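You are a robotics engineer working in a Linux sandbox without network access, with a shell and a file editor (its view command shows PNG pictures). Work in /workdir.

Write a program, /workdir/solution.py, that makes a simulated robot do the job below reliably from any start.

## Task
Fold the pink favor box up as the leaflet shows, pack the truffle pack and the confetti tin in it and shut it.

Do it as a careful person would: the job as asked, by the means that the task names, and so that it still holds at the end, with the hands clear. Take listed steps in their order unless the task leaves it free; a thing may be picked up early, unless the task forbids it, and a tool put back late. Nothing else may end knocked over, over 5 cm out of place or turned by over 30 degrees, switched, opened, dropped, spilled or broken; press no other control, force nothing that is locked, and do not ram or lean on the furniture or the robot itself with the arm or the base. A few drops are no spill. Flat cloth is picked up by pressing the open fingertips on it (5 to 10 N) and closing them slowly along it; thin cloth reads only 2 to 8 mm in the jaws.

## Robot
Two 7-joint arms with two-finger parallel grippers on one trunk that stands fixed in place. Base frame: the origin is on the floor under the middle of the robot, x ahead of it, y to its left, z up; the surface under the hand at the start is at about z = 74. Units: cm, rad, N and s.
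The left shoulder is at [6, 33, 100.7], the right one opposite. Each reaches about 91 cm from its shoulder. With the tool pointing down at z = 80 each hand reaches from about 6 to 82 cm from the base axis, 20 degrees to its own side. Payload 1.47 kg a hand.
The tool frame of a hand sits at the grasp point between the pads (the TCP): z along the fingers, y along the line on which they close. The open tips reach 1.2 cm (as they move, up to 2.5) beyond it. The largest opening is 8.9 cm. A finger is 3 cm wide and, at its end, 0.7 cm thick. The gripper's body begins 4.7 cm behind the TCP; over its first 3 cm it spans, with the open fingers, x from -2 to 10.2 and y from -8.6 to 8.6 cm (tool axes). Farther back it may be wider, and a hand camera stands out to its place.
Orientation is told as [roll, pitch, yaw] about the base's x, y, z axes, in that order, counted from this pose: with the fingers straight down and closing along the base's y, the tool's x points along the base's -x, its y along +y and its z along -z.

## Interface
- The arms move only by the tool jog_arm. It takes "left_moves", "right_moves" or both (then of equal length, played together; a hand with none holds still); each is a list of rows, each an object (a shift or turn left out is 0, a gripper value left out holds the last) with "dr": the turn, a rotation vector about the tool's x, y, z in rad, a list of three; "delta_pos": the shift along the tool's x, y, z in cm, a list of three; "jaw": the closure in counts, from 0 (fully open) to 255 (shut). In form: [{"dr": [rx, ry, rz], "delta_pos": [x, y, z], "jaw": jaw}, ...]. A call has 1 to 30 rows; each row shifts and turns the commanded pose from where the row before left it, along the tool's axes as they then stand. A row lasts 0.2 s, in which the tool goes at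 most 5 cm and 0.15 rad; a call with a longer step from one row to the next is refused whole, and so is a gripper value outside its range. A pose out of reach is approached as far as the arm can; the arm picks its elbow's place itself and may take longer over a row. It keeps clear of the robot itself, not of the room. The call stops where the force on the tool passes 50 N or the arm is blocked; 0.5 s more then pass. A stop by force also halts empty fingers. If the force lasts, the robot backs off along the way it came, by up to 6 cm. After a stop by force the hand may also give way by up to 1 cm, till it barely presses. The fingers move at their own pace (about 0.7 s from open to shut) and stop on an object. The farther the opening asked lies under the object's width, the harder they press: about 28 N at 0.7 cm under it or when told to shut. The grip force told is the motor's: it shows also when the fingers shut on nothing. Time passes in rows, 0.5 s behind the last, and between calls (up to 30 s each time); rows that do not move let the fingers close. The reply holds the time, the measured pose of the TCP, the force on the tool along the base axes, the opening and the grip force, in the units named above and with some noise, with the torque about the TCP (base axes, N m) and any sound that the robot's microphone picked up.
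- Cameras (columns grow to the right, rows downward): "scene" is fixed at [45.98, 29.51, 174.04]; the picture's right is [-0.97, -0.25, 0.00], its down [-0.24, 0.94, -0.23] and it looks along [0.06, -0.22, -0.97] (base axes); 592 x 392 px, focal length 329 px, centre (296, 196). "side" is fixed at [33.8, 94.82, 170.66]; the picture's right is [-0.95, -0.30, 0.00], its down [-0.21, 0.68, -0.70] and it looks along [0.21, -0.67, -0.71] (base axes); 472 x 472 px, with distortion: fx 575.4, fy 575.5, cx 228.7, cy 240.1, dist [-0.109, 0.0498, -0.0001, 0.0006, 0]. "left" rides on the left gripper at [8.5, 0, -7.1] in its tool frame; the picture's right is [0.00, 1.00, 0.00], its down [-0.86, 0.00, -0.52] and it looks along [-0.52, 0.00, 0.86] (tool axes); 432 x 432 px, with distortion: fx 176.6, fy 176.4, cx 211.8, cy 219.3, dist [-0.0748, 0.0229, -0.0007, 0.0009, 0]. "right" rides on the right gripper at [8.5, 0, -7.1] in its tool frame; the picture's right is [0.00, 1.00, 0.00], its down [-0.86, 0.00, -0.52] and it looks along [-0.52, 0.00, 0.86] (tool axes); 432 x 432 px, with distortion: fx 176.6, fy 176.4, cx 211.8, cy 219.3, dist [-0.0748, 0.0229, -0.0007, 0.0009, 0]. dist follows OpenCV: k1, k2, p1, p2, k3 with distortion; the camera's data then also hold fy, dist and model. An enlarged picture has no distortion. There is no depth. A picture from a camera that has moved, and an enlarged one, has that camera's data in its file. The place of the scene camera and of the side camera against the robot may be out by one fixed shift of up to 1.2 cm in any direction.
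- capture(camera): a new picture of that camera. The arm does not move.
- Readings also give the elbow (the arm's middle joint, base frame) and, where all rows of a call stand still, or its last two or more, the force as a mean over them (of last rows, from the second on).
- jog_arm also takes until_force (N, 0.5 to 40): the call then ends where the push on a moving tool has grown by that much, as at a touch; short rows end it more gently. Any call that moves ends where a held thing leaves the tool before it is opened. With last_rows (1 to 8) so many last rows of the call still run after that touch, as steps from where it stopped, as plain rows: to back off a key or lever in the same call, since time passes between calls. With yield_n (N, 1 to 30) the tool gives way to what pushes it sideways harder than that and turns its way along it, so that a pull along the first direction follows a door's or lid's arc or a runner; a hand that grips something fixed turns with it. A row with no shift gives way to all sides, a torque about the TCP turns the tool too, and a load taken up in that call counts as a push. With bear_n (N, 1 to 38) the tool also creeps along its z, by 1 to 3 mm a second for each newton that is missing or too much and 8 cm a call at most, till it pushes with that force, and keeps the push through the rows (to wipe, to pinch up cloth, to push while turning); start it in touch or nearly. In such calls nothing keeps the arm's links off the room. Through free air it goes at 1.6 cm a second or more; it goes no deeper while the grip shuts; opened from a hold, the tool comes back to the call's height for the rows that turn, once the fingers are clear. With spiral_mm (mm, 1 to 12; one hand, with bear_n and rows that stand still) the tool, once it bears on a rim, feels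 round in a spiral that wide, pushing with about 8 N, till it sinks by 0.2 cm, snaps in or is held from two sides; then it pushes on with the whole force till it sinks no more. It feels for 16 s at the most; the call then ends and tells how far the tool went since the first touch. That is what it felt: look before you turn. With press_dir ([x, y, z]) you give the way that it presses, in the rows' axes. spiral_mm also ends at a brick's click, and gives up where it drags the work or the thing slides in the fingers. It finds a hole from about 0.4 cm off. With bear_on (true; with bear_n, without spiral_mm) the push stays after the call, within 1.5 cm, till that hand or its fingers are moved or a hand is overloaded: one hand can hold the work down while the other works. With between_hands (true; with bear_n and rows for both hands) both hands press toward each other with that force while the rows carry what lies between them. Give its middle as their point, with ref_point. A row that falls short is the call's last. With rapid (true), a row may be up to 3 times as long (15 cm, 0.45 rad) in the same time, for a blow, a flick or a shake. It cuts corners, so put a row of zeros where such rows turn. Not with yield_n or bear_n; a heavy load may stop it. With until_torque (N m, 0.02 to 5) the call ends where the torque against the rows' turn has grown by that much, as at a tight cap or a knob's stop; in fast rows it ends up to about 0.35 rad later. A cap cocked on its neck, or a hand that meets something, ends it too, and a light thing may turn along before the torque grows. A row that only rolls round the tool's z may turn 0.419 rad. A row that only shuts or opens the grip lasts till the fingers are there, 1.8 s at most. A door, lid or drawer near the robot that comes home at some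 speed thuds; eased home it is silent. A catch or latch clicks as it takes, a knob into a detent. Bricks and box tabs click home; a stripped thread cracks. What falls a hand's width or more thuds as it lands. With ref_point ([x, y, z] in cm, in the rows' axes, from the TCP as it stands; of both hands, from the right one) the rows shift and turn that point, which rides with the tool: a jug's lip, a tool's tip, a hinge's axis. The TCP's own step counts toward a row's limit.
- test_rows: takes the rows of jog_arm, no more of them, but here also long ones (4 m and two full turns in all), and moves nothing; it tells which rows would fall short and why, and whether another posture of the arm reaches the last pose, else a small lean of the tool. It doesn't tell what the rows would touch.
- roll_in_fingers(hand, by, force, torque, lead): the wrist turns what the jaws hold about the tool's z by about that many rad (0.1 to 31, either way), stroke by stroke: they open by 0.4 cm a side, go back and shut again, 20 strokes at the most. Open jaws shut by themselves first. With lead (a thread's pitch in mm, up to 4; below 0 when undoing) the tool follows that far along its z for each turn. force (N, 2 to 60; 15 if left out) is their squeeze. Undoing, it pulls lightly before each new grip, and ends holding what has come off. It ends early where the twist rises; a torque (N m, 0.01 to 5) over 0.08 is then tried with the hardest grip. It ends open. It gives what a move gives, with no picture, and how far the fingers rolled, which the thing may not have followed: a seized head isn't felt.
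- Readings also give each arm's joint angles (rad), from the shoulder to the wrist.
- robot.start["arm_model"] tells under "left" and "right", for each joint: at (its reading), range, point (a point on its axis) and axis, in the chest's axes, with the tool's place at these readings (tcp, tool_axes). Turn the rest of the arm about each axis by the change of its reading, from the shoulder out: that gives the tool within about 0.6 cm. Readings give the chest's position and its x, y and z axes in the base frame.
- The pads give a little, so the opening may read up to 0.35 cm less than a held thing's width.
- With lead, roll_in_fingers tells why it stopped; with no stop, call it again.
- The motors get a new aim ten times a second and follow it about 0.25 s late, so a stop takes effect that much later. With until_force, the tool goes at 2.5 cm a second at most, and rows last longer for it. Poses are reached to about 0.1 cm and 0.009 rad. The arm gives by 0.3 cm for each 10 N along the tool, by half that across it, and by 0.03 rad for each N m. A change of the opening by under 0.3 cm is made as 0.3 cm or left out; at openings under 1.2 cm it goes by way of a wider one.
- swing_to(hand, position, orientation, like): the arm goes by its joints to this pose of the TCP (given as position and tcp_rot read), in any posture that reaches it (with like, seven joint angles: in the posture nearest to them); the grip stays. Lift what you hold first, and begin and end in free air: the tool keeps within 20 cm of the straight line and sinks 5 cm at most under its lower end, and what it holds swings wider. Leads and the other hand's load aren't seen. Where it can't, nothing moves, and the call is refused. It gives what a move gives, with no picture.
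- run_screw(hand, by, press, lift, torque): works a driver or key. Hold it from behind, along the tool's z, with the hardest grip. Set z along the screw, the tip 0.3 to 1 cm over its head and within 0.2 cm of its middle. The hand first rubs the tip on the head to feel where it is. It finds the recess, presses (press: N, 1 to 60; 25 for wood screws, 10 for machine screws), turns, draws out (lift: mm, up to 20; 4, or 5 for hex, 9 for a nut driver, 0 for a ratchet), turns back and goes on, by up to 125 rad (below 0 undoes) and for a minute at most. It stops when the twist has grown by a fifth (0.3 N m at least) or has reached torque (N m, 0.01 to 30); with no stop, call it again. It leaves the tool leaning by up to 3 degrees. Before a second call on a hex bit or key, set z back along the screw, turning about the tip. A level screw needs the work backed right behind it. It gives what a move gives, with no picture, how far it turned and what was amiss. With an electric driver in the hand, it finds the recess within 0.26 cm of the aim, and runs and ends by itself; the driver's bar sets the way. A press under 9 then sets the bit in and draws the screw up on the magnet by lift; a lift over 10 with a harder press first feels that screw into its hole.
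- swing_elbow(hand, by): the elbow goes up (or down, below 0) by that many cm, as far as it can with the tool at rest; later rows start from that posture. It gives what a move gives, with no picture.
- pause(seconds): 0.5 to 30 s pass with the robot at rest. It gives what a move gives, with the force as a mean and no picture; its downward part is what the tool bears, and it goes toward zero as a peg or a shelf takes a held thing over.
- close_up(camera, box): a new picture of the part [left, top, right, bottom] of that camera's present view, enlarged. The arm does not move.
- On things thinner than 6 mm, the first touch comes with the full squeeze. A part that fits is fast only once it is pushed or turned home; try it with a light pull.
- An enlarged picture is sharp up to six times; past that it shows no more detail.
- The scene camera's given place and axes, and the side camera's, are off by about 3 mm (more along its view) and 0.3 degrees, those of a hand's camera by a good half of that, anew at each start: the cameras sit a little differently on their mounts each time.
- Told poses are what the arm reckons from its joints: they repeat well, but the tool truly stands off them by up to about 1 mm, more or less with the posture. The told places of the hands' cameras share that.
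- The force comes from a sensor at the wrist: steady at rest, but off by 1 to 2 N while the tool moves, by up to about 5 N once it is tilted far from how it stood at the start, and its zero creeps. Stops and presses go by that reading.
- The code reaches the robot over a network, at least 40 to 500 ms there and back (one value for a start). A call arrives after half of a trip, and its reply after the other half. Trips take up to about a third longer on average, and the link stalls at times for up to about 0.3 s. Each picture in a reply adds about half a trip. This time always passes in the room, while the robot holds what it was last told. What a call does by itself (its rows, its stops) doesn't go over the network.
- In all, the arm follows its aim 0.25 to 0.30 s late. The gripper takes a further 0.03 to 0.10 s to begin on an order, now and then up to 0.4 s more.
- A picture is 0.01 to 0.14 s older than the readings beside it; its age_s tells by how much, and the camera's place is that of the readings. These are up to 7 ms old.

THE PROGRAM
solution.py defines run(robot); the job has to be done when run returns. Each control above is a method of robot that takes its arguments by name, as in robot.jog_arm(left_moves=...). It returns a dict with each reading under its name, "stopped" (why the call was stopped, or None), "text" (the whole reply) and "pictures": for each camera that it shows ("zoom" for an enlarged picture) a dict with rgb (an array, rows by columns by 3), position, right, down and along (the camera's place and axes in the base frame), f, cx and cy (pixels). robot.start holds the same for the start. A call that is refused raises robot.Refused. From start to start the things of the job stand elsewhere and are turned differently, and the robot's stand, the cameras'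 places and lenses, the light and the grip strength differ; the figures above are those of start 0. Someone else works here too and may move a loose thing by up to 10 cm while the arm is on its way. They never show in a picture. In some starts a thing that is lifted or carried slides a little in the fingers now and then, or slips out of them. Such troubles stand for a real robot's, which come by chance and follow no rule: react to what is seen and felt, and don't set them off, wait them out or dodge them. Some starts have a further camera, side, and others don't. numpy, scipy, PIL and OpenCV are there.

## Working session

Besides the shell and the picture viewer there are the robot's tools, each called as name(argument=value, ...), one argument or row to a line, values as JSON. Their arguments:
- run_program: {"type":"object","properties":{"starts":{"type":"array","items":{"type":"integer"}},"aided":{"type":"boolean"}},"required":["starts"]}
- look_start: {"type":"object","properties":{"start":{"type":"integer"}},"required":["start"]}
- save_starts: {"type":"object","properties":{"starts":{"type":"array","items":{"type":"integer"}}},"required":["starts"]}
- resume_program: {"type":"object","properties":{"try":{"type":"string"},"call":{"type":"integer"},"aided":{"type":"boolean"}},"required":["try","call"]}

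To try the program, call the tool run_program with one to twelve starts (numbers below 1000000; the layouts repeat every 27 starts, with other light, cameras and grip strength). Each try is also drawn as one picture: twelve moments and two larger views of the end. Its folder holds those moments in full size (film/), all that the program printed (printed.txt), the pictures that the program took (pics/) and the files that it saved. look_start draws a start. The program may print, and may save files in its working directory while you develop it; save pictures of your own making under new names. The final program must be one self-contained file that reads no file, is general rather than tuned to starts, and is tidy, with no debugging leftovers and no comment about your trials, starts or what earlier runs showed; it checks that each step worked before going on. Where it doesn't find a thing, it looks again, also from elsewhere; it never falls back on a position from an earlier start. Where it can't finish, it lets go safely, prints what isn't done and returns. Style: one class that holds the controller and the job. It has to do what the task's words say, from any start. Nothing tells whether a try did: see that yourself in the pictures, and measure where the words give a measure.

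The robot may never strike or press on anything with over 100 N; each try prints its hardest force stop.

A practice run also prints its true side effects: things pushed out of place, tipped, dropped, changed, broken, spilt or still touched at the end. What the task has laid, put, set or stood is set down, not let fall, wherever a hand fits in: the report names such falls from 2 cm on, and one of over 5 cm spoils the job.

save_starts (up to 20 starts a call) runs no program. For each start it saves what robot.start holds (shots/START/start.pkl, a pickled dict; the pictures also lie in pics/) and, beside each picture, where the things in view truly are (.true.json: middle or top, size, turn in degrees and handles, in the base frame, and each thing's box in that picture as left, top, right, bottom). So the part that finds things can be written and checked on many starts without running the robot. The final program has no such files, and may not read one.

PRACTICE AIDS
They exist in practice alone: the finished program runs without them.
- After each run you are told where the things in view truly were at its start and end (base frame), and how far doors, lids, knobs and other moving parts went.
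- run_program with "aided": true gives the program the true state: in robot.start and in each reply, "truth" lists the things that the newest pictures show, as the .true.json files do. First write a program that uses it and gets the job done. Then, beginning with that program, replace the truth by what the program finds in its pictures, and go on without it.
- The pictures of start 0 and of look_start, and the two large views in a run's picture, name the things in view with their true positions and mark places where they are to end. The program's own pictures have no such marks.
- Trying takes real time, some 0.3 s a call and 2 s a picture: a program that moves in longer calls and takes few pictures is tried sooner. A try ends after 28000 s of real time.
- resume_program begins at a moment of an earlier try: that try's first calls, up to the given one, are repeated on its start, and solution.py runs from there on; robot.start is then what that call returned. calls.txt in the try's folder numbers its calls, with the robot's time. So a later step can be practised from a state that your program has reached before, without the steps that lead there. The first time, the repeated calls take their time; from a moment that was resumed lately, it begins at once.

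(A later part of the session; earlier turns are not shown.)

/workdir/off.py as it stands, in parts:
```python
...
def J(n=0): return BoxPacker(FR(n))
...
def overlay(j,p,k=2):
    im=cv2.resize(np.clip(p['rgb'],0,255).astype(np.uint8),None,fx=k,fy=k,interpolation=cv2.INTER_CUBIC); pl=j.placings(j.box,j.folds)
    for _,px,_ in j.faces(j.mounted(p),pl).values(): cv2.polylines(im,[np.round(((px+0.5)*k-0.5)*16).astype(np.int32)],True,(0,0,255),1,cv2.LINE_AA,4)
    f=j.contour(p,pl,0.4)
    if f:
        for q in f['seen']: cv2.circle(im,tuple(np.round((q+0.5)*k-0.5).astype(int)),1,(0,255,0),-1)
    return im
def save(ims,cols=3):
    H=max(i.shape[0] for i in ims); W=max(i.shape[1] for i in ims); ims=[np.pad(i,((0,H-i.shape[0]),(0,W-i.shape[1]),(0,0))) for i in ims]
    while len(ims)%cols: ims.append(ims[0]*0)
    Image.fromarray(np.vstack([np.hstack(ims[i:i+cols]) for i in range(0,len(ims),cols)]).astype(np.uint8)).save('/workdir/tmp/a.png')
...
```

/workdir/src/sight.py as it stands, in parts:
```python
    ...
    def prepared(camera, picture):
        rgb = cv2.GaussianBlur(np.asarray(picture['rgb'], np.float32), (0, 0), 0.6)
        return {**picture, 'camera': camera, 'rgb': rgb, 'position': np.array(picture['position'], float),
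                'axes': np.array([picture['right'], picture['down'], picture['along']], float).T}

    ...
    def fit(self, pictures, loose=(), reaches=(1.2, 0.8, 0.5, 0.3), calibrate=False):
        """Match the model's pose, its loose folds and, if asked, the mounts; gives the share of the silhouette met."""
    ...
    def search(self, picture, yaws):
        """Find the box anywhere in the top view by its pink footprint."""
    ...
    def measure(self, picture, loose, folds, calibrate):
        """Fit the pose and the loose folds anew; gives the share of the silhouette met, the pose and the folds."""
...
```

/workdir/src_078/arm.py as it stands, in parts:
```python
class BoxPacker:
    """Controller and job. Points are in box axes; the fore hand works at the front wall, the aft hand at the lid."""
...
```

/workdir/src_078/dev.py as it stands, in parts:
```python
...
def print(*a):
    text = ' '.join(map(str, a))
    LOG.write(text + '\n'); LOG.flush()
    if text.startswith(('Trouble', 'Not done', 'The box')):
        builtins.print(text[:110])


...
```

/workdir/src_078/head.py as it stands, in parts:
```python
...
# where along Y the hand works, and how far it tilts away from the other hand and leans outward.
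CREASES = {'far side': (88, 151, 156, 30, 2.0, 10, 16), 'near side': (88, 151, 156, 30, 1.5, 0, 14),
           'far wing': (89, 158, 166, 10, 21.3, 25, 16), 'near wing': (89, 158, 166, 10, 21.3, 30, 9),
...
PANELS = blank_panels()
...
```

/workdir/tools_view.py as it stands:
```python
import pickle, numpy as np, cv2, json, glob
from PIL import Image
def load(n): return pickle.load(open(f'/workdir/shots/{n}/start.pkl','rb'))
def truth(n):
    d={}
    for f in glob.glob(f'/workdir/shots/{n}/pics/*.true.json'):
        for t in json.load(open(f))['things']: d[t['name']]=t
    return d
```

```bash
cd /workdir && cat src/job.py src/tail.py; cat res2.py
```

```text
    # Moving the items

    def room(self, clearance, waypoint):
        """How far the gripper's low parts keep from the other things on the table."""
        position, rotation, width = waypoint
        points = position + (HULL + HULL_SPREAD * width / 2 + tip_reach(width) * UP) @ rotation.T
        column, row = cells(points[points[:, 2] < self.table + TALL]).T
        return ndimage.map_coordinates(clearance, [row, column], order=0, mode='nearest').min(initial=10.0)

    def overlap(self, waypoint):
        """How far the box's edges reach into the space that the fingers take on their way to a waypoint."""
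        position, rotation, width = waypoint
        x, y, z = ((self.surface() - position) @ rotation).T
        depth = np.minimum(tip_reach(width) - z, 4.5)
        return np.minimum(width / 2 + 1 + 0.7 * depth - np.abs(y), 2.4 - np.abs(x))[depth > 0.6].max(initial=0.0)

    def within_reach(self, hand, waypoint):
        position, rotation, _ = waypoint
        wrist = self.wrist(hand, position, rotation)[:2]
        return np.linalg.norm(wrist) < REACH and unit(wrist) @ unit(rotation[:2, 0]) > -0.8

    def grip(self, middle, yaw, grasp, height, width):
        """Waypoint for a grasp of an item that lies at this base-frame place and height, the camera toward its yaw."""
        along, lean = grasp
        camera = self.azimuth(yaw)
        point = self.local(np.array([*middle, self.table + height])) + along * heading(camera)
        depth = max(0.9 - 0.01 * abs(lean), 0.25 + 1.6 * abs(np.sin(np.radians(lean))))
        return self.place(point + depth * UP, stance(camera, camera + 180, lean), width)

    def best_grasp(self, hand, name):
        """The camera's azimuth, and the offset and lean, that leave the gripper room and are least awkward."""
        (middle, yaw), clearance, options = self.items[name], self.clearance(), []
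        grasps = [(0.0, lean) for lean in (0, 15, 30, 42)]
        if name == TRUFFLE:
            grasps += [(-way * 3.5, way * lean) for way in (1, -1) for lean in (-15, 0, 15, 30, 42)]
        for camera in yaw + np.array((0, 180) if name == TRUFFLE else (0, -45, 45, -90, 90)):
            for grasp in grasps:
                waypoint = self.grip(middle, camera, grasp, self.ground(middle), ITEMS[name][1] + 1.4)
                awkward = 0.7 * abs(np.sign(grasp[0])) + 0.008 * abs(grasp[1] - 12) - 0.05 * heading(camera)[0]
                if self.within_reach(hand, waypoint):
                    room = min(self.room(clearance, waypoint), 1.8 - self.overlap(waypoint))
                    options.append((room - awkward, camera, grasp))
        if not options or max(options)[0] < -1.5:
            raise RuntimeError(f'the {name} cannot be reached')
        return max(options)[1:]

    def take(self, hand, name, camera, grasp):
        middle, width = self.items[name][0], ITEMS[name][1]
        height = self.ground(middle)
        self.travel(hand, self.grip(middle, camera, grasp, height, width + 1.4))
        self.move({hand: self.grip(middle, camera, grasp, height + 3.0, width + 1.4)}, step=2.5)
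        self.wait(0.5)
        picture = self.picture(hand)
        seen, now, _ = self.spot(picture, name, height)
        *aside, above = picture['position'] - (*middle, self.table + height)
        if seen and np.linalg.norm(now - middle) > 0.6 + 1.5 * np.linalg.norm(aside) / above:
            self.items[name][0] = now
            raise RuntimeError(f'the {name} has moved')
        if self.move({hand: self.grip(middle, camera, grasp, height, width + 1.4)}, step=0.4, until_force=4):
            raise RuntimeError(f'the fingers met something beside the {name}')
        for squeeze in (0.25, 0.6):
            self.move({hand: self.shifted(hand, width=width - squeeze)}, step=0.3)
            self.wait(0.5)
            if self.holds(hand, name, 3.5):
                return
        raise RuntimeError(f'the {name} is not in the fingers')

    def holds(self, hand, name, force=1.5):
        return self.reading[hand + '_grip_force'] > force and abs(self.opening(hand) - ITEMS[name][1]) < 0.7

    def carry(self, hand, name, camera, grasp, middle, yaw):
        """Take the held item to a place, no higher than need be, and set it down unless something stands there."""
        width, start, height = self.width[hand], self.items[name][0], self.ground(middle)
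        yaw = camera + (yaw - camera + 180) % 360 - 180
        way = list(zip(np.linspace(start, middle, 12), np.linspace(camera, yaw, 12)))
        clearance = self.clearance()
        rooms = [self.room(clearance, self.grip(*place, grasp, 1.0, width)) for place in way]
        others = [np.c_[self.items[other][0][None], self.table + 2] for other in self.items if other != name]
        points = np.concatenate([self.surface(), *others])
        beside = np.min([np.linalg.norm(points[:, :2] - place, axis=1) for place, _ in way], 0) < 9
        lift = points[beside, 2].max(initial=self.table) - self.table + 1.2
        lift = max(lift, TALL * (min(rooms) < min(rooms[0], 1) - 0.2))
        try:
            self.move({hand: self.grip(start, camera, grasp, lift, width)}, step=1.0, carrying=True)
            self.move({hand: [self.grip(*place, grasp, lift, width) for place in way]}, step=2.5, carrying=True)
        finally:
            self.items[name][0] = self.world(self.aimed_tip(hand))[:2]
        if not self.holds(hand, name):
            raise RuntimeError(f'the {name} has slipped')
        self.items[name] = [np.array(middle), yaw]
        self.move({hand: self.grip(middle, yaw, grasp, height - 0.5, width)}, step=0.4, carrying=True, until_force=3)
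        if self.aimed_tip(hand)[2] > height + 4:
            return False
        self.move({hand: self.shifted(hand, width=ITEMS[name][1] + 1.0)}, step=0.3)
        self.wait(0.5)
        self.move({hand: self.shifted(hand, 2.5 * UP)}, step=1.0)
        self.rise(hand)
        return True

    def bring(self, hand, name, camera, grasp, middle, yaw):
        """Take an item and set it down at a place; if that is blocked, put it back."""
        self.take(hand, name, camera, grasp)
        start = self.items[name][0]
        if not self.carry(hand, name, camera, grasp, middle, yaw):
            self.carry(hand, name, self.items[name][1], grasp, start, camera)
            raise RuntimeError(f'the place for the {name} is blocked')

    def park(self, name, *zones):
        """Put an item on the nearest free spot that lies outside the first of these zones that leaves one."""
        hand = self.find(name)
        camera, grasp = self.best_grasp(hand, name)
        clearance, length = self.clearance(), ITEMS[name][0] - ITEMS[name][1]
        others = np.any([~self.bare, *(self.patch(other, 5.0) for other in self.items if other != name)], 0)
        for zone in zones:
            space = ndimage.minimum_filter1d(spaced(others | zone), int(length * MAP_SCALE) + 1, axis=0)
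            spots = MAP_CORNER + np.argwhere(space[::4, ::4] > ITEMS[name][1] / 2 + 1.2) * 4 / MAP_SCALE
            for spot in spots[np.argsort(np.linalg.norm(spots - self.items[name][0], axis=1))]:
                waypoints = [self.grip(spot, 0.0, way, 0.0, ITEMS[name][1] + 1.4) for way in (grasp, (0.0, 15))]
                if all(self.within_reach(hand, w) and self.room(clearance, w) > 1.8 for w in waypoints):
                    return self.bring(hand, name, camera, grasp, spot, 0.0)
        raise RuntimeError(f'there is no room for the {name}')

    # Laying the blank out

    def best_pose(self):
        """Square to the robot, in reach, with room for the hands; the near side wholly on the table or well off it."""
        yaw = 90 - 90 * self.mirror
        x = self.edge + 16.6 if self.edge + 16.6 < FARTHEST else min(self.edge + 9.8, FARTHEST)
        clearance = self.clearance()

        def cost(y):
            air = self.zone((x, y, yaw), [rectangle(-7, 11, -33.5, 45)])
            beyond = y + (32.5 if self.mirror > 0 else 22.5) - self.end
            return abs(y) + 10 * max(-clearance[air].min(), 0) + 10 * max(beyond, 0)
        return np.array([x, min(np.arange(-15.0, 15.1), key=cost), yaw])

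    def lack(self):
        """The shift and turn that would bring the blank to its best pose."""
        lack = self.best_pose() - self.box
        return np.array([*lack[:2], (lack[2] + 180) % 360 - 180])

    @staticmethod
    def zone(pose, outlines):
        return painted([cells(outline @ box_axes(pose[2]).T + (*pose[:2], 0)) for outline in outlines]) > 0

    def lay_out(self):
        """Bring the blank to its best pose, and the items out of its way and the hands'."""
        flat = [outline for _, outline, _ in PANELS.values()]
        self.survey()
        for _ in range(10):
            lack = self.lack()
            there = np.all(np.abs(lack) < (0.7, 1.2, 2.5))
            sweep = spaced(np.any([self.zone(self.box + t * lack, flat) for t in np.linspace(0, 1.1, 9)], 0)) < 1.5
            work = spaced(self.zone(self.box + lack, [*flat, rectangle(-1, 1, 29, 33)])) < 3.5
            for name in ITEMS:
                if (self.patch(name) & (work if there else sweep)).any():
                    self.park(name, sweep | (spaced(work) < 1), sweep)
            if there:
                return self.calibrate()
            self.locate(self.nearer_hand())
            self.drag(lack * min(1.15, 11 / np.linalg.norm(lack * (1, 1, 0.25))))
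            self.stand_by(self.fore)
            self.chart(self.locate(self.aft))
        raise RuntimeError('the blank would not slide into place')

    def drag(self, by):
        """Slide and turn the blank under the fingertips of both hands."""
        spots = {self.fore: (np.array([-1.0, -9.0, 0]), stance(-60, -140, 15)),
                 self.aft: (np.array([-1.0, 17.0, 0]), stance(60, 140, 15))}
        for hand, (spot, attitude) in spots.items():
            self.travel(hand, self.place(spot, attitude))
        self.move({hand: self.place(spot + 1.6 * UP, attitude) for hand, (spot, attitude) in spots.items()})
        wishes = {hand: self.force(hand) + 8 * UP for hand in spots}
        self.move({hand: self.place(spot + 0.3 * UP, attitude) for hand, (spot, attitude) in spots.items()}, step=0.4)
        self.steer(wishes)
        spots = {hand: (self.aimed_tip(hand), attitude) for hand, (_, attitude) in spots.items()}
        paths, start = {hand: [] for hand in spots}, self.box
        for t in np.linspace(0, 1, 7)[1:]:
            self.set_frame(start + t * by)
            for hand, (spot, attitude) in spots.items():
                paths[hand].append(self.place(spot, attitude))
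        self.move(paths, step=1.0)
        self.move({hand: self.shifted(hand, 0.8 * UP) for hand in spots}, step=0.3)
        self.move({hand: self.shifted(hand, (TRAVEL - 1) * UP) for hand in spots})
        self.set_frame(start + 0.85 * by)

    def calibrate(self):
        """Learn how the hands' cameras sit from views of the flat blank with the wrists turned different ways."""
        pictures = []
        for hand, other in ((self.aft, self.fore), (self.fore, self.aft)):
            self.stand_by(other)
            pictures += [self.look(hand, (0, 4), 30, camera, 0.0) for camera in (-70, 0, 70)]
        if self.fit(pictures, calibrate=True) < 0.55:
            raise RuntimeError('the blank has moved')

    # Folding

    def hold(self, hand, spot, toward, lean=50, force=25, height=0.0):
        """Press the shut fingertips on a spot, the hand leant out of the way."""
        attitude = stance(toward + 180, toward, lean)
        spot = np.array([*spot, height])
        self.travel(hand, self.place(spot + 5 * heading(toward), attitude))
        self.move({hand: self.place(spot + 9 * UP + 2.5 * heading(toward), attitude)})
        if self.move({hand: self.place(spot + (1.4 + 1.6 * np.sin(np.radians(lean))) * UP, attitude)}, until_force=9):
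            raise RuntimeError('something is in the way of the fingers')
        free = self.force(hand)
        if not self.move({hand: self.place(spot - 0.5 * UP, attitude)}, step=0.25, until_force=3):
            raise RuntimeError('the fingers found nothing to press on')
        self.touch[hand] = self.shifted(hand, 0.3 * UP)
        self.steer({hand: free + force * UP}, give=0.05)

    def unhold(self, hand):
        self.move({hand: self.touch.pop(hand)}, step=0.3)
        self.move({hand: self.shifted(hand, 0.6 * UP)}, step=0.3)
        self.rise(hand)

    def hook(self, hand, hinge, azimuth, length, camera, curl, narrow=False):
        """Carry a flat panel's edge up by friction on a pad; once it stays off the table, take it again from below.

        Where the pad feels no edge, the panel may stand ajar already: the finger then sweeps up from under it.
        Ends at 26 degrees, and gives the makers of further waypoints: by place, and along the arc."""
        out = heading(azimuth)
        overhangs = self.world(hinge + length * out)[0] < self.edge - 1.0
        low, width, lean = (-0.15, 4.3, 8) if narrow else (-0.9, OPEN, 12) if overhangs else (-0.15, OPEN, 2.5)
        directions = np.array([out] if overhangs else [out, UP])

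        def at(radius, height, tilt=0.0):
            attitude = turn('x', -tilt) @ stance(camera, azimuth, lean)
            return self.place(hinge + radius * out + height * UP, attitude, width, out)

        def arc(degrees, inward=0.0, tilt=0.0):
            radius, a = start @ out - curl * min(degrees / 26, 1.0) - inward, np.radians(degrees)
            return at(radius * np.cos(a), start[2] * np.cos(a) + radius * np.sin(a), tilt)
        self.travel(hand, at(length + 0.8, 0))
        raised = False
        for _ in range(4):
            self.move({hand: at(length + 0.8, 0.8)})
            free = self.force(hand)
            self.move({hand: [at(length + 0.8, low), at(length - 0.15, low)]}, step=0.25)
            push = (4.8 if raised else 8.0) * out + 2.5 * UP
            self.steer({hand: directions @ (free + push)}, directions, tolerance=1.0, give=0.035)
            start = self.aimed_tip(hand, out) - hinge
            self.move({hand: arc(30 / length)}, step=0.12)
            self.move({hand: [arc(a) for a in np.linspace(30 / length, 26, 5)[1:]]}, step=0.6)
            held = (self.force(hand) - free) @ out > 1.5
            if held and raised:
                return at, arc
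            raised = raised or held
            self.move({hand: at(length + 0.8, length * 0.4)}, step=1.0)
        start = (length - 0.5) * out + 0.45 * UP
        self.move({hand: [at(length + 0.8, 0.45), *(arc(a) for a in np.linspace(0, 26, 7))]}, step=0.5)
        return at, arc

    def crease(self, hand, name):
        """Bend a panel past upright and let it spring back, each time farther, till it rests at the least angle."""
        _, outline, azimuth = PANELS[name]
        out, camera = heading(azimuth), 0 if name == 'flap' else 90
        length = np.ptp(outline @ out)
        least, peak, farthest, dwell, along, tilt, outward = CREASES[name]
        hinge = (outline[0] @ out) * out + (0, along, 0)
< truncated lines 262-372 >
...le) + BOARD * ray(270 - angle) + 0.62 * ray(180 + lean)
            return span(y, z, 0.0, lean)
        if self.folds['rim'] + self.folds['inner'] < 60:
            self.travel(hand, span(-20, 0, 0.0, 45))
            self.move({hand: [span(-20, 7, 0.0, 45), span(-17, 3.2, 0.0, 45)]})
            self.move({hand: [poke((0, -6.67, BOARD), 4.8, a, 55) for a in np.linspace(24, 87, 7)]}, step=0.8)
            over = [poke((0, -6.6, 5.9), 4.0, 98, 40)]
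            over += [poke((0, -6.5, 5.95), 4.1, *angles) for angles in ((115, 35), (135, 25), (150, 15), (163, 4))]
            over += [span(-2.7, 7.1, 6.5, 3, inward), span(-2.7, 7.0, 6.5, 27, inward)]
        else:
            self.travel(hand, span(-17, 0, OPEN, 45))
            self.move({hand: [span(-17, 7, OPEN, 45), span(-13, 4, OPEN, 45)]})
            over = [span(-10.2, 2.6, OPEN, 45), span(-8.2, 3.4, OPEN, 42), span(-6.95, 4.2, 7.0, 35)]
        self.move({hand: over}, step=0.6, twist=0.07)
        self.move({hand: [span(*s) for s in ((-6.95, 4.5, 4.8, 27), (-6.95, 3.6, 4.2, 20), (-6.95, 3.3, 3.7, 12),
                                             (-6.9, 2.4, 2.9, 4), (-6.9, 0.95, 2.7, 0))]}, step=0.5, twist=0.07)
        self.move({hand: self.place((0, -5.9, 1.05), stance(0))}, step=0.6)
        for _ in range(5):
            self.move({hand: self.shifted(hand, (0, -0.15, 0.12))}, step=0.15)
            if self.opening(hand) < 1.2:
                break
        self.move({hand: self.place((0, -6.3, 1.5), stance(0), 3.0)}, step=0.6)
        self.move({hand: self.place((0, -6.3, 9.0), stance(0), 3.0)}, step=2)

    def fold_front(self):
        fore, aft = self.fore, self.aft
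        self.stand_by(fore)
        self.hold(aft, (0, 4.5), 90, lean=58)
        for attempt in range(4):
            self.locate(fore, [*SIDES, 'front', 'inner'], above=(0, -3))
            if self.folds['front'] > 15:
                break
            if attempt == 3:
                raise RuntimeError('the front wall does not lift')
            at, arc = self.hook(fore, np.array([0, -6.67, 0]), -90, 11.78, 0, 0.7)
            self.move({fore: [arc(a) for a in np.linspace(26, 50, 6)[1:]]}, step=0.8)
            self.move({fore: [at(5.0, 8.8), at(2.5, 9.3), at(0.8, 9.3)]}, step=0.8)
            self.move({fore: [at(5.0, 9.0), at(10.5, 7)]}, step=2)
            self.folds.update(front=25.0, rim=15.0, inner=15.0)
        for side in (1, -1):
            self.right_side(fore, side)
        self.roll_front(fore)
        self.folds.update({name: 90.0 for name in PANELS if 'front' in name or name in (*SIDES, 'rim', 'inner')})
        self.locate(fore, ['front'], above=(0, -3))
        if self.folds['front'] < 75:
            self.folds.update(rim=35.0, inner=50.0)
            raise RuntimeError('the front wall has sprung back')
        self.folds['front'] = 90.0
        self.unhold(aft)

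    def lock_front(self):
        """Press on the front wall's top till the tabs click into their slots, and pinch it again where they don't."""
        self.stand_by(self.aft)
        for x, force in ((0.0, 20), (4.7, 25), (-4.7, 25)):
            self.locate(self.fore)
            self.hold(self.fore, (x, -6.9), -90, lean=25, force=force, height=5.9)
            self.unhold(self.fore)
            if self.clicks >= 2:
                return
        self.rock_tray(0)
        raise RuntimeError('the tabs have not clicked')

    def rock_tray(self, degrees):
        """Pinch the front wall and rock the tray about the back crease, so that the lid comes to rest off the table."""
        def wall(tilt, width=0.0):
            spin = turn('x', -tilt)
            return self.place(BACK_CREASE + spin @ ((0, -6.33, 2.9) - BACK_CREASE), spin @ stance(0, 180, 20), width)
        self.travel(self.fore, wall(0, 3.0))
        if self.move({self.fore: wall(0, 3.0)}, step=0.5, until_force=5):
            raise RuntimeError('the fingers missed the front wall')
        self.move({self.fore: wall(0)}, step=0.6)
        if self.opening(self.fore) < 0.3:
            raise RuntimeError('the fingers missed the front wall')
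        self.move({self.fore: [wall(degrees * t) for t in 1 - np.abs(np.linspace(-1, 1, 15))]}, step=1.0)
        self.folds['back'] = max(self.folds['back'], degrees / 3)

    def fold_back(self):
        """Raise the back wall with the lid, then lay them down again for the wings and the flap to be bent."""
        fore, aft = self.fore, self.aft

        def chain(angle, side, radius=20.8):
            return self.place(BACK_CREASE + radius * ray(angle) + side * 0.7 * ray(angle + 90),
                              stance(0, 90, 35 if side < 0 else 20))
        self.rock_tray(42)
        self.travel(aft, self.place((0, 33, 0), stance(0, 90, 35)))
        self.move({aft: [self.place((0, 32, 1.2), stance(0, 90, 35)), chain(5, -1)]}, step=2)
        self.move({aft: [chain(a, -1) for a in np.linspace(5, 94, 12)[1:]]}, step=1.5)
        self.move({aft: [chain(a, -1) for a in np.linspace(94, 40, 8)[1:]]}, step=2.5)
        self.move({aft: [chain(40, -1, 27), chain(68, 1, 27), chain(68, 1)]})
        self.move({aft: [chain(a, 1) for a in np.linspace(68, 0, 10)[1:]]}, step=1.5)
        self.folds['back'] = 0.0
        self.bent.add('back')
        self.touch[aft] = self.shifted(aft, 0.3 * UP)
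        self.let_go(fore)

    def fold_lid(self):
        self.stand_by(self.aft)
        self.folds['base'] = 0.0
        self.locate(self.fore, ['back'], above=(0, 8))
        if 'back' not in self.bent:
            self.fold_back()
        self.hold(self.fore, (0, 16.5), -90, lean=35)
        self.folds.update(base=max(self.folds['back'], 8.0), back=0.0)
        self.let_go(self.aft)
        self.locate(self.aft, ['base', 'flap', *WINGS], above=(0, 17))
        for name in ('flap', *WINGS):
            self.crease(self.aft, name)
        self.stand_by(self.aft)
        self.unhold(self.fore)
        self.folds.update(base=0.0, back=self.folds['base'])
        self.locate(self.fore, ['back'], above=(0, 8))
        self.rock_tray(42)
        self.let_go(self.fore)

    # Packing and shutting

    def in_tray(self, name):
        return np.all(np.abs(self.local(np.array([*self.items[name][0], 0]))[:2]) < (8.0, 6.3))

    def pack(self, name):
        """Set an item on its seat; one that ends too near the front wall is rocked toward the back.

        An item that can only be taken by its end or from aslant is first put where it can be taken squarely."""
        hand = self.find(name)
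        if not self.in_tray(name):
            along, lean = self.best_grasp(hand, name)[1]
            if along or lean > 15:
                self.park(name, spaced(self.zone(self.box, [rectangle(-9, 9, -7, 28)])) < 7)
            self.locate(hand, ['back'], above=(0, 6))
            hand = self.find(name)
            yaw = self.box[2] + 90 * self.mirror - 90 - (name == TIN) * (90 if hand == 'left' else -90)
            self.bring(hand, name, *self.best_grasp(hand, name), self.world(SEATS[name])[:2], yaw)
        for attempt in range(3):
            seen, *self.items[name] = self.spot(self.locate(hand, ['back'], above=(0, 2)), name, FLOOR)
            if not (seen and self.in_tray(name)):
                raise RuntimeError(f'the {name} is not in the box')
            middle, yaw = self.items[name]
            if attempt == 2 or self.local(footprint(name, yaw) + (*middle, 0))[:, 1].min() > FRONT_LIMITS[name]:
                return
            hand = self.fore
            self.stand_by(self.aft)
            self.rock_tray(42)
            self.let_go(hand)

    def push_lid(self):
        """Push the lid over with the aft hand while the fore hand backs the front wall and then tucks the flap in.

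        A lid that is bent already is first pushed at its crease, or its wings would come down on the back ears; it also
        yields more to the hand on the flap."""
        fore, aft = self.fore, self.aft

        def knee(wall):
            return BACK_CREASE + 5.69 * ray(wall)

        def lid(wall, top, along=10.0, lean=35, sink=0.0):
            return self.against(knee(wall) + along * ray(wall + top), ray(wall + top - 90), stance(0, 90, lean), -sink)

        def flap(top, bend, along=3.4, gap=0.0):
            return self.against(knee(90) + 12.32 * ray(90 + top) + along * ray(90 + top + bend), ray(top + bend),
                                stance(0, -90, 45), gap)

        def stop(gap, height=3.6):
            return self.against(np.array([0, -6.67, height]), ray(180), stance(0, -90, 58), gap)
        self.stand_by(aft)
        self.locate(fore, ['back', 'lid'], above=(0, 8))
        self.travel(fore, stop(3))
        self.move({fore: stop(2)})
        self.move({fore: stop(0)}, step=0.5)
        self.travel(aft, self.place((0, 30, 0), stance(0, 90, 35)))
        self.move({aft: [self.place((0, 28, 1.2), stance(0, 90, 35)), lid(6, 0)]}, step=2)
        if self.folds['lid'] < 25:
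            tuck = 120
            rising = [lid(a, 0) for a in np.linspace(6, 88, 10)[1:]]
            bending = [lid(90, 10), lid(90, 20, 8.5, 40), lid(90, 30, 6.5, 40), lid(90, 42, 5, 40), lid(90, 50, 5, 37)]
        else:
            tuck = 136
            rising = [lid(a, 40, 0.5) for a in np.linspace(33, 90, 8)]
            bending = [lid(90, 52, 2.0), lid(90, 56, 3.5)]
        self.move({aft: rising}, step=1.5)
        self.move({aft: [*bending, lid(90, 58, 5)]}, step=0.8)
        self.move({fore: stop(1)}, step=0.3)
        self.move({fore: [stop(6), stop(6, 13), flap(58, 55, gap=1.0)]}, step=2)
        self.move({fore: [flap(58, 75), flap(58, 95), flap(58, tuck)]}, step=0.5)
        for top, bend, along in ((63, tuck, 3.4), (68, tuck - 1, 3.4), (74, tuck - 2, 2.2)):
            self.move({fore: flap(top, bend, along), aft: lid(90, top, 5, 35, 0.1)}, step=0.3)
        self.move({fore: self.shifted(fore, (0, -2.5, 1))}, step=0.5)
        self.move({fore: self.shifted(fore, (0, -6, 5))})
        self.move({aft: [lid(90, top, 5, 30, 0.15) for top in (84, 90)]}, step=0.3)
        self.move({aft: self.shifted(aft, (0, 0.5, 1.5))}, step=0.3)
        self.folds.update(back=50.0, lid=45.0)
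        self.stand_by(fore)

    def is_shut(self, hand):
        pictures = [self.look(hand, (-13, y), 29, lean=35) for y in (5, -3)]
        former = self.box, dict(self.folds)
        self.folds.update({name: 90.0 for name in PANELS}, base=0.0, back=85.0, lid=95.0, flap=85.0)
        self.fit(pictures, reaches=(2.0, 1.2, 0.8))
        for name in ('back', 'lid'):
            self.gauge(pictures[0], name)
        if self.fit(pictures, ['back', 'lid']) > 0.55 and self.folds['back'] + self.folds['lid'] > 168:
            return True
        self.set_frame(former[0])
        self.folds = former[1]
        return False

    def shut(self):
        if self.folds['lid'] < 25 or not self.is_shut(self.aft):
            self.push_lid()
            if not self.is_shut(self.aft):
                raise RuntimeError('the lid has not stayed shut')
        self.stand_by(self.aft)

    # The job

    def let_go(self, hand):
        """Set down or loosen what the hand has, draw it back along its fingers and take it up."""
        if hand in self.touch:
            return self.unhold(hand)
        if any(self.holds(hand, name) for name in ITEMS):
            self.move({hand: self.shifted(hand, -self.aimed_tip(hand)[2] * UP)}, step=0.4, until_force=3)
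        if self.reading[hand + '_grip_force'] > 1.5 and self.opening(hand) > 0.2:
            self.move({hand: self.shifted(hand, width=min(self.opening(hand) + 1.6, OPEN))}, step=0.6)
        if self.aimed_tip(hand)[2] < TRAVEL - 1:
            self.move({hand: self.shifted(hand, -5 * self.aim[hand][1][:, 2] @ self.axes)}, step=1.0)
            self.rise(hand)

    def unwind(self, hand):
        """Where an arm gets no farther at its joints' limits, turn its last joint back as the hand goes up."""
        angles = np.array(self.reading[hand + '_joint angles'])
        back = Rot.from_rotvec(-0.15 * angles[-1] * self.linkage(hand, angles)[3][-1]).as_matrix()
        position, rotation, width = self.shifted(hand, 3 * UP)
        self.move({hand: (position, back @ rotation, width)}, step=1.0)

    def retreat(self, hand):
        for _ in range(4):
            if self.attempt(self.let_go, hand):
                return self.attempt(self.stand_by, hand)
            self.attempt(self.unwind, hand)

    def attempt(self, action, *arguments):
        try:
            action(*arguments)
            return True
        except (RuntimeError, ValueError, IndexError, self.robot.Refused) as trouble:
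            print('Trouble:', trouble)
            return False

    def steps(self):
        return [('laying the blank out', self.lay_out), ('the sides', self.fold_sides), ('the ears', self.fold_ears),
                ('the front wall', self.fold_front), ('its tabs', self.lock_front),
                ('the back wall, wings and flap', self.fold_lid),
                *((f'packing the {name}', partial(self.pack, name)) for name in ITEMS), ('shutting', self.shut)]

    def run(self):
        steps = self.steps()
        for index, (_, step) in enumerate(steps):
            for _ in range(4):
                if self.attempt(step):
                    break
                for hand in sorted(HANDS, key=self.touch.__contains__):
                    self.retreat(hand)
            else:
                print('Not done:', '; '.join(text for text, _ in steps[index:]))
                return
        print('The box is folded, packed and shut.')


def run(robot):
    BoxPacker(robot).run()
# res2.py <run dir> <calib pic numbers, comma> <pic before hook> <pic before roll>: state for a run of the final build
import sys,zlib,base64,os
exec(open('/workdir/off.py').read())
def pic(d,n):
    f=glob.glob(f'{d}/pics/{int(n):03d}_*.png')[0]; p=json.load(open(f.replace('.png','.json'))); p['rgb']=np.array(Image.open(f).convert('RGB'))
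    return BoxPacker.prepared(f.split('_')[-1][:-4],p)
d=glob.glob(f'/workdir/runs/{sys.argv[1]}')[0]; n=int(d.split('start')[-1])%27
j=J(n); P=[pic(d,k) for k in sys.argv[2].split(',')]
j.search(P[1],np.arange(-8,9,4.0)+(180 if n==6 else 0)); j.fit([P[1]],reaches=(2.5,2.0,1.2,.8,.5)); print('calib',j.fit(P,calibrate=True),j.box)
if len(sys.argv)>3: j.folds.update({k:(86.0 if k in SIDES else 82.0) for k in PANELS if k in SIDES or 'ear' in k.split()})
loose=[*SIDES,'front','inner']
for i,k in enumerate(sys.argv[3:5]):
    if i: j.folds.update(front=25.0,rim=15.0,inner=15.0)
    print(j.measure(pic(d,k),loose,j.folds,False)[:2],{k:round(j.folds[k]) for k in loose})
k=J(n); k.set_frame(j.box); sc=BoxPacker.prepared('scene',load(n)['pictures']['scene'])
s={k:getattr(j,k) for k in ('box','folds','mounts','clicks')}; s['edge']=float(os.environ['EDGE']); s['bare']=np.ones(MAP_SHAPE,bool); s['end']=np.inf
open('/workdir/src/state.py','w').write('\nSTATE = %r\n'%base64.b64encode(zlib.compress(pickle.dumps(s,2))).decode())
```

```bash
cd /workdir && ls runs | tail -12; ls runs/078_start71/pics | grep png | tr '\n' ' '; cat runs/078_start71/printed.txt; cat off.py
```

```text
073_start26
074_start26
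075_start26
076_start26
077_start44
078_start27
078_start28
078_start29
078_start53
078_start60
078_start71
079_start2
000_left.png 000_right.png 000_scene.png 000_side.png 004_scene.png 009_right.png 013_right.png 019_left.png 023_left.png 029_left.png 047_right.png 069_left.png 075_right.png 093_left.png 097_left.png 100_left.png 104_left.png 1060_left.png 1068_left.png 1079_left.png 109_right.png 112_right.png 1147_left.png 116_right.png 120_left.png 1218_left.png 1287_left.png 1356_left.png 137_left.png 179_left.png 194_left.png 233_left.png 308_left.png 382_left.png 454_left.png 462_left.png 473_left.png 545_left.png 617_left.png 689_left.png 761_left.png 769_left.png 779_left.png 848_left.png 918_left.png 990_left.png Trouble: the near side does not stay up
Trouble: the near side does not stay up
Trouble: the near side does not stay up
Trouble: the near side does not stay up
Not done: the sides; the ears; the front wall; its tabs; the back wall, wings and flap; packing the truffle pack; packing the confetti tin; shutting
import sys,time,glob,pickle,json
from PIL import Image
src=''.join(open(f'/workdir/src/{n}.py').read() for n in ('head','arm','sight','room','job'))
exec(src)
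np.set_printoptions(suppress=True,precision=2,linewidth=150)
from tools_view import load,truth
class FR:
    def __init__(s,n=0): s.start=load(n)
def J(n=0): return BoxPacker(FR(n))
def pics(run):
    d=glob.glob(f'/workdir/runs/{run}*')[0] if run!='last' else sorted(glob.glob('/workdir/runs/*'))[-1]
    fs=[f for f in sorted(glob.glob(d+'/pics/*.png')) if '/000_' not in f]; ms=sorted(glob.glob(d+'/m*.pkl')); out=[]
    for f,m in zip(fs[len(fs)-len(ms):],ms):
        p=json.load(open(f.replace('.png','.json'))); p['rgb']=np.array(Image.open(f).convert('RGB')); m=pickle.load(open(m,'rb'))
        p=BoxPacker.prepared(m['camera'],p); p['m']=m; out.append(p)
    return out
def tpose(p):
    b=p['m']['truth']['pink favor box']; return np.array([*b['centre'][:2],b['yaw']])
def err(j,T):
    d=j.box-T; d[2]=(d[2]+180)%360-180; return d
def overlay(j,p,k=2):
    im=cv2.resize(np.clip(p['rgb'],0,255).astype(np.uint8),None,fx=k,fy=k,interpolation=cv2.INTER_CUBIC); pl=j.placings(j.box,j.folds)
    for _,px,_ in j.faces(j.mounted(p),pl).values(): cv2.polylines(im,[np.round(((px+0.5)*k-0.5)*16).astype(np.int32)],True,(0,0,255),1,cv2.LINE_AA,4)
    f=j.contour(p,pl,0.4)
    if f:
        for q in f['seen']: cv2.circle(im,tuple(np.round((q+0.5)*k-0.5).astype(int)),1,(0,255,0),-1)
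    return im
def save(ims,cols=3):
    H=max(i.shape[0] for i in ims); W=max(i.shape[1] for i in ims); ims=[np.pad(i,((0,H-i.shape[0]),(0,W-i.shape[1]),(0,0))) for i in ims]
    while len(ims)%cols: ims.append(ims[0]*0)
    Image.fromarray(np.vstack([np.hstack(ims[i:i+cols]) for i in range(0,len(ims),cols)]).astype(np.uint8)).save('/workdir/tmp/a.png')
def st(p,run=None,step='shutting'):
    j=J(); m=p['m']; j.mounts=m['mounts']; j.set_frame(m['box']); j.folds=dict(m['folds'])
    if run:
        s=pickle.load(open(glob.glob(f'/workdir/runs/{run}*')[0]+f'/s_{step}.pkl','rb')); j.bare,j.edge,j.end,j.items=s['bare'],s['edge'],s['end'],s['items']
    return j
def seen_ids(run,pat):
    L=open(glob.glob(f'/workdir/runs/{run}*')[0]+'/log.txt').read().split('\n')
    return [int(re.search(r'see#(\d+)',a).group(1)) for a,b in zip(L,L[1:]) if 'see#' in a and re.search(pat,a+'\n'+b)]
```

```bash
cd /workdir && sed -n 252,375p src/job.py
```

```text
        self.move({hand: [at(length + 0.8, 0.45), *(arc(a) for a in np.linspace(0, 26, 7))]}, step=0.5)
        return at, arc

    def crease(self, hand, name):
        """Bend a panel past upright and let it spring back, each time farther, till it rests at the least angle."""
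        _, outline, azimuth = PANELS[name]
        out, camera = heading(azimuth), 0 if name == 'flap' else 90
        length = np.ptp(outline @ out)
        least, peak, farthest, dwell, along, tilt, outward = CREASES[name]
        hinge = (outline[0] @ out) * out + (0, along, 0)
        radius = length - 1.6
        loose = [name, *(panel for panel in PANELS if PANELS[panel][0] == name)]

        def slant(degrees):
            return heading(degrees)[0] * out + heading(degrees)[1] * UP

        def attitude(lean):
            return turn('x', -tilt) @ stance(camera, azimuth, lean)

        def behind(point):
            return self.place(hinge + point, attitude(3 if name in SIDES else min(outward, 12)), 3.0, out)

        def above(reach, height):
            return self.place(hinge + reach * out + height * UP, attitude(0))

        def press(degrees):
            return self.against(hinge + BOARD * UP + radius * slant(degrees), slant(degrees - 90),
                                attitude(np.interp(degrees, (70, 160), (0, outward))))
        for _ in range(4):
            rest = self.folds[name]
            if rest >= least:
                return
            if rest < 55:
                middle = hinge - (0, 0.9 * (name in WINGS), 0)
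                _, arc = self.hook(hand, middle, azimuth, length, camera, 0.1, narrow=name not in SIDES)
                self.move({hand: [arc(26 + 6 * i, 0.11 * i, 0.08 * i * tilt) for i in range(1, 6)]}, step=0.8)
                self.move({hand: [behind(radius * slant(a) + BOARD * (out + UP)) for a in (70, 100, 70)]}, step=0.8)
                self.move({hand: [behind((0.7 * length + 0.9) * out + (length + z) * UP) for z in (0, 2.5)]}, step=1.5)
                rest = 48
            else:
                self.travel(hand, above(length, 0))
            clear = length * heading(rest)[0] + 1.9
            self.move({hand: [above(clear, length + 2.5), above(clear, radius * heading(rest)[1])]}, step=1.5)
            if self.move({hand: [press(a) for a in np.linspace(rest + 15, peak, 10)]}, step=0.8, until_force=35):
                raise RuntimeError(f'the {name} does not give')
            self.insist(hand, press(peak))
            self.wait(dwell)
            self.move({hand: [press(a) for a in np.linspace(peak, 70, 6)[1:]] + [above(3.0, length)]}, step=1.5)
            self.folds[name] = 0.58 * peak
            self.locate(hand, loose, above=(0, 2 if name in SIDES else 17))
            peak = min(peak + np.clip((least + 3 - self.folds[name]) / 0.6, 0, 12), farthest)
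        if self.folds[name] < least - 5:
            raise RuntimeError(f'the {name} does not stay up')

    def fold_sides(self):
        self.stand_by(self.fore)
        self.locate(self.aft, SIDES)
        if max(self.folds.values()) < 15 and np.any(np.abs(self.lack()) > (1.5, 3.0, 6.0)):
            self.lay_out()
        self.hold(self.fore, (0, -5), -90)
        self.locate(self.aft, SIDES)
        for name in SIDES:
            self.crease(self.aft, name)
        self.stand_by(self.aft)
        self.unhold(self.fore)

    def fold_ear(self, hand, side, end, rest):
        """Take an ear loosely between the pads from above and turn it round its crease."""
        hinge = np.array([side * 8.9, end * 6.35, 2.8])

        def at(degrees, width=1.0, lift=0.0):
            degrees *= side * end
            return self.place(hinge + 4.6 * heading(90 * end + degrees) + lift * UP,
                              stance(degrees - 90 * end * side), width)
        rest = max(rest, -35)
        self.travel(hand, at(rest, 5.5, 5))
        self.move({hand: [at(rest, 5.5, 5), at(rest, 5.5)]}, step=2)
        self.move({hand: at(rest)}, step=0.6)
        self.move({hand: [at(a) for a in np.linspace(rest, 148, 23)[1:]]})
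        self.wait(3)
        self.move({hand: [*(at(a) for a in np.linspace(148, 80, 12)[1:]), at(80, 2.5), at(80, 2.5, 9)]})

    def fold_ears(self):
        for hand, holder, name, end in ((self.aft, self.fore, 'back', 1), (self.fore, self.aft, 'front', -1)):
            ears = {f'far {name} ear': 1, f'near {name} ear': -1}
            self.stand_by(hand)
            self.hold(holder, (3, -15 * end), -90 * end, lean=35, force=12)
            for attempt in range(3):
                self.locate(hand, [*SIDES, *ears], above=(0, 2 * end))
                todo = [ear for ear in ears if ear not in self.bent or self.folds[ear] < 45]
                if not todo:
                    break
                if attempt == 2:
                    raise RuntimeError('an ear does not stay in')
                for ear in todo:
                    self.fold_ear(hand, ears[ear], end, min(self.folds[ear], 15 if ear in self.bent else -10))
                    self.folds[ear] = 82.0
                    self.bent.add(ear)
            self.unhold(holder)

    def right_side(self, hand, side):
        """Nudge a side a little past upright, so that it comes to rest as straight as it can."""
        def at(x, height):
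            return self.place((side * x, -2.5, height), stance(-90, 90 - 90 * side, 2.5), 4.0, heading(90 - 90 * side))
        self.travel(hand, at(10.6, 4.6))
        self.move({hand: at(10.6, 4.6)})
        self.move({hand: at(8.45, 4.6)}, step=0.4)
        self.wait(4)
        self.move({hand: at(10.4, 4.6)}, step=0.5)

    def roll_front(self, hand):
        """Push the front wall upright, lay the inner wall over it and pinch the two together.

        An inner wall that hangs over already is taken between the open fingers at once."""
        inward = heading(90)

        def span(y, height, width, lean, finger=-inward):
            return self.place((0, y, height), stance(0, -90, lean), width, finger)

        def poke(pivot, radius, angle, lean):
            _, y, z = pivot + radius * ray(180 - angle) + BOARD * ray(270 - angle) + 0.62 * ray(180 + lean)
            return span(y, z, 0.0, lean)
        if self.folds['rim'] + self.folds['inner'] < 60:
            self.travel(hand, span(-20, 0, 0.0, 45))
```

```bash
cd /workdir && cat > /tmp/t.py <<'EOF'
exec(open('/workdir/off.py').read())
def pic(d,n):
    f=glob.glob(f'{d}/pics/{int(n):03d}_*.png')[0]; p=json.load(open(f.replace('.png','.json'))); p['rgb']=np.array(Image.open(f).convert('RGB'))
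    return BoxPacker.prepared(f.split('_')[-1][:-4],p)
d='/workdir/runs/078_start71'; j=J(17); P=[pic(d,k) for k in (97,100,104,109,112,116)]
j.search(P[1],np.arange(-8,9,4.0)); j.fit([P[1]],reaches=(2.5,2.0,1.2,.8,.5)); print('calib',j.fit(P,calibrate=True),j.box)
ims=[]
for n,name,exp in ((179,'far side',87.6),(194,'far side',90),(233,'far side',90),(308,'near side',87.6),(382,'near side',90),(454,'near side',90),(545,'near side',90)):
    loose=[name]+[k for k in PANELS if PANELS[k][0]==name]
    j.folds[name]=exp
    p=pic(d,n)
    r=j.measure(p,loose,dict(j.folds),False)
    print(n,round(r[0],2),r[1],{k:round(j.folds[k]) for k in loose})
    ims.append(overlay(j,p,1))
save(ims,4)
EOF
python3 /tmp/t.py
```

```text
calib 0.9473684210526315 [56.55 -2.84 -0.15]
179 0.91 [56.28 -2.77  2.47] {'far side': 85, 'far front ear': -9, 'far back ear': -9}
194 0.89 [56.21 -2.81  2.7 ] {'far side': 97, 'far front ear': -45, 'far back ear': -42}
233 0.66 [56.58 -2.87  1.52] {'far side': 97, 'far front ear': -46, 'far back ear': -42}
308 0.89 [56.63 -2.87  1.15] {'near side': 90, 'near front ear': -37, 'near back ear': -35}
382 0.88 [56.65 -2.86  0.86] {'near side': 90, 'near front ear': -38, 'near back ear': -35}
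454 0.88 [56.69 -2.85  0.58] {'near side': 90, 'near front ear': -37, 'near back ear': -35}
545 0.88 [56.7  -2.89  0.43] {'near side': 91, 'near front ear': -39, 'near back ear': -35}
```

```bash
cd /workdir && rm -rf src_080 && cp -r src src_080 && awk 'length>120' solution.py | wc -l
```

```text
0
```

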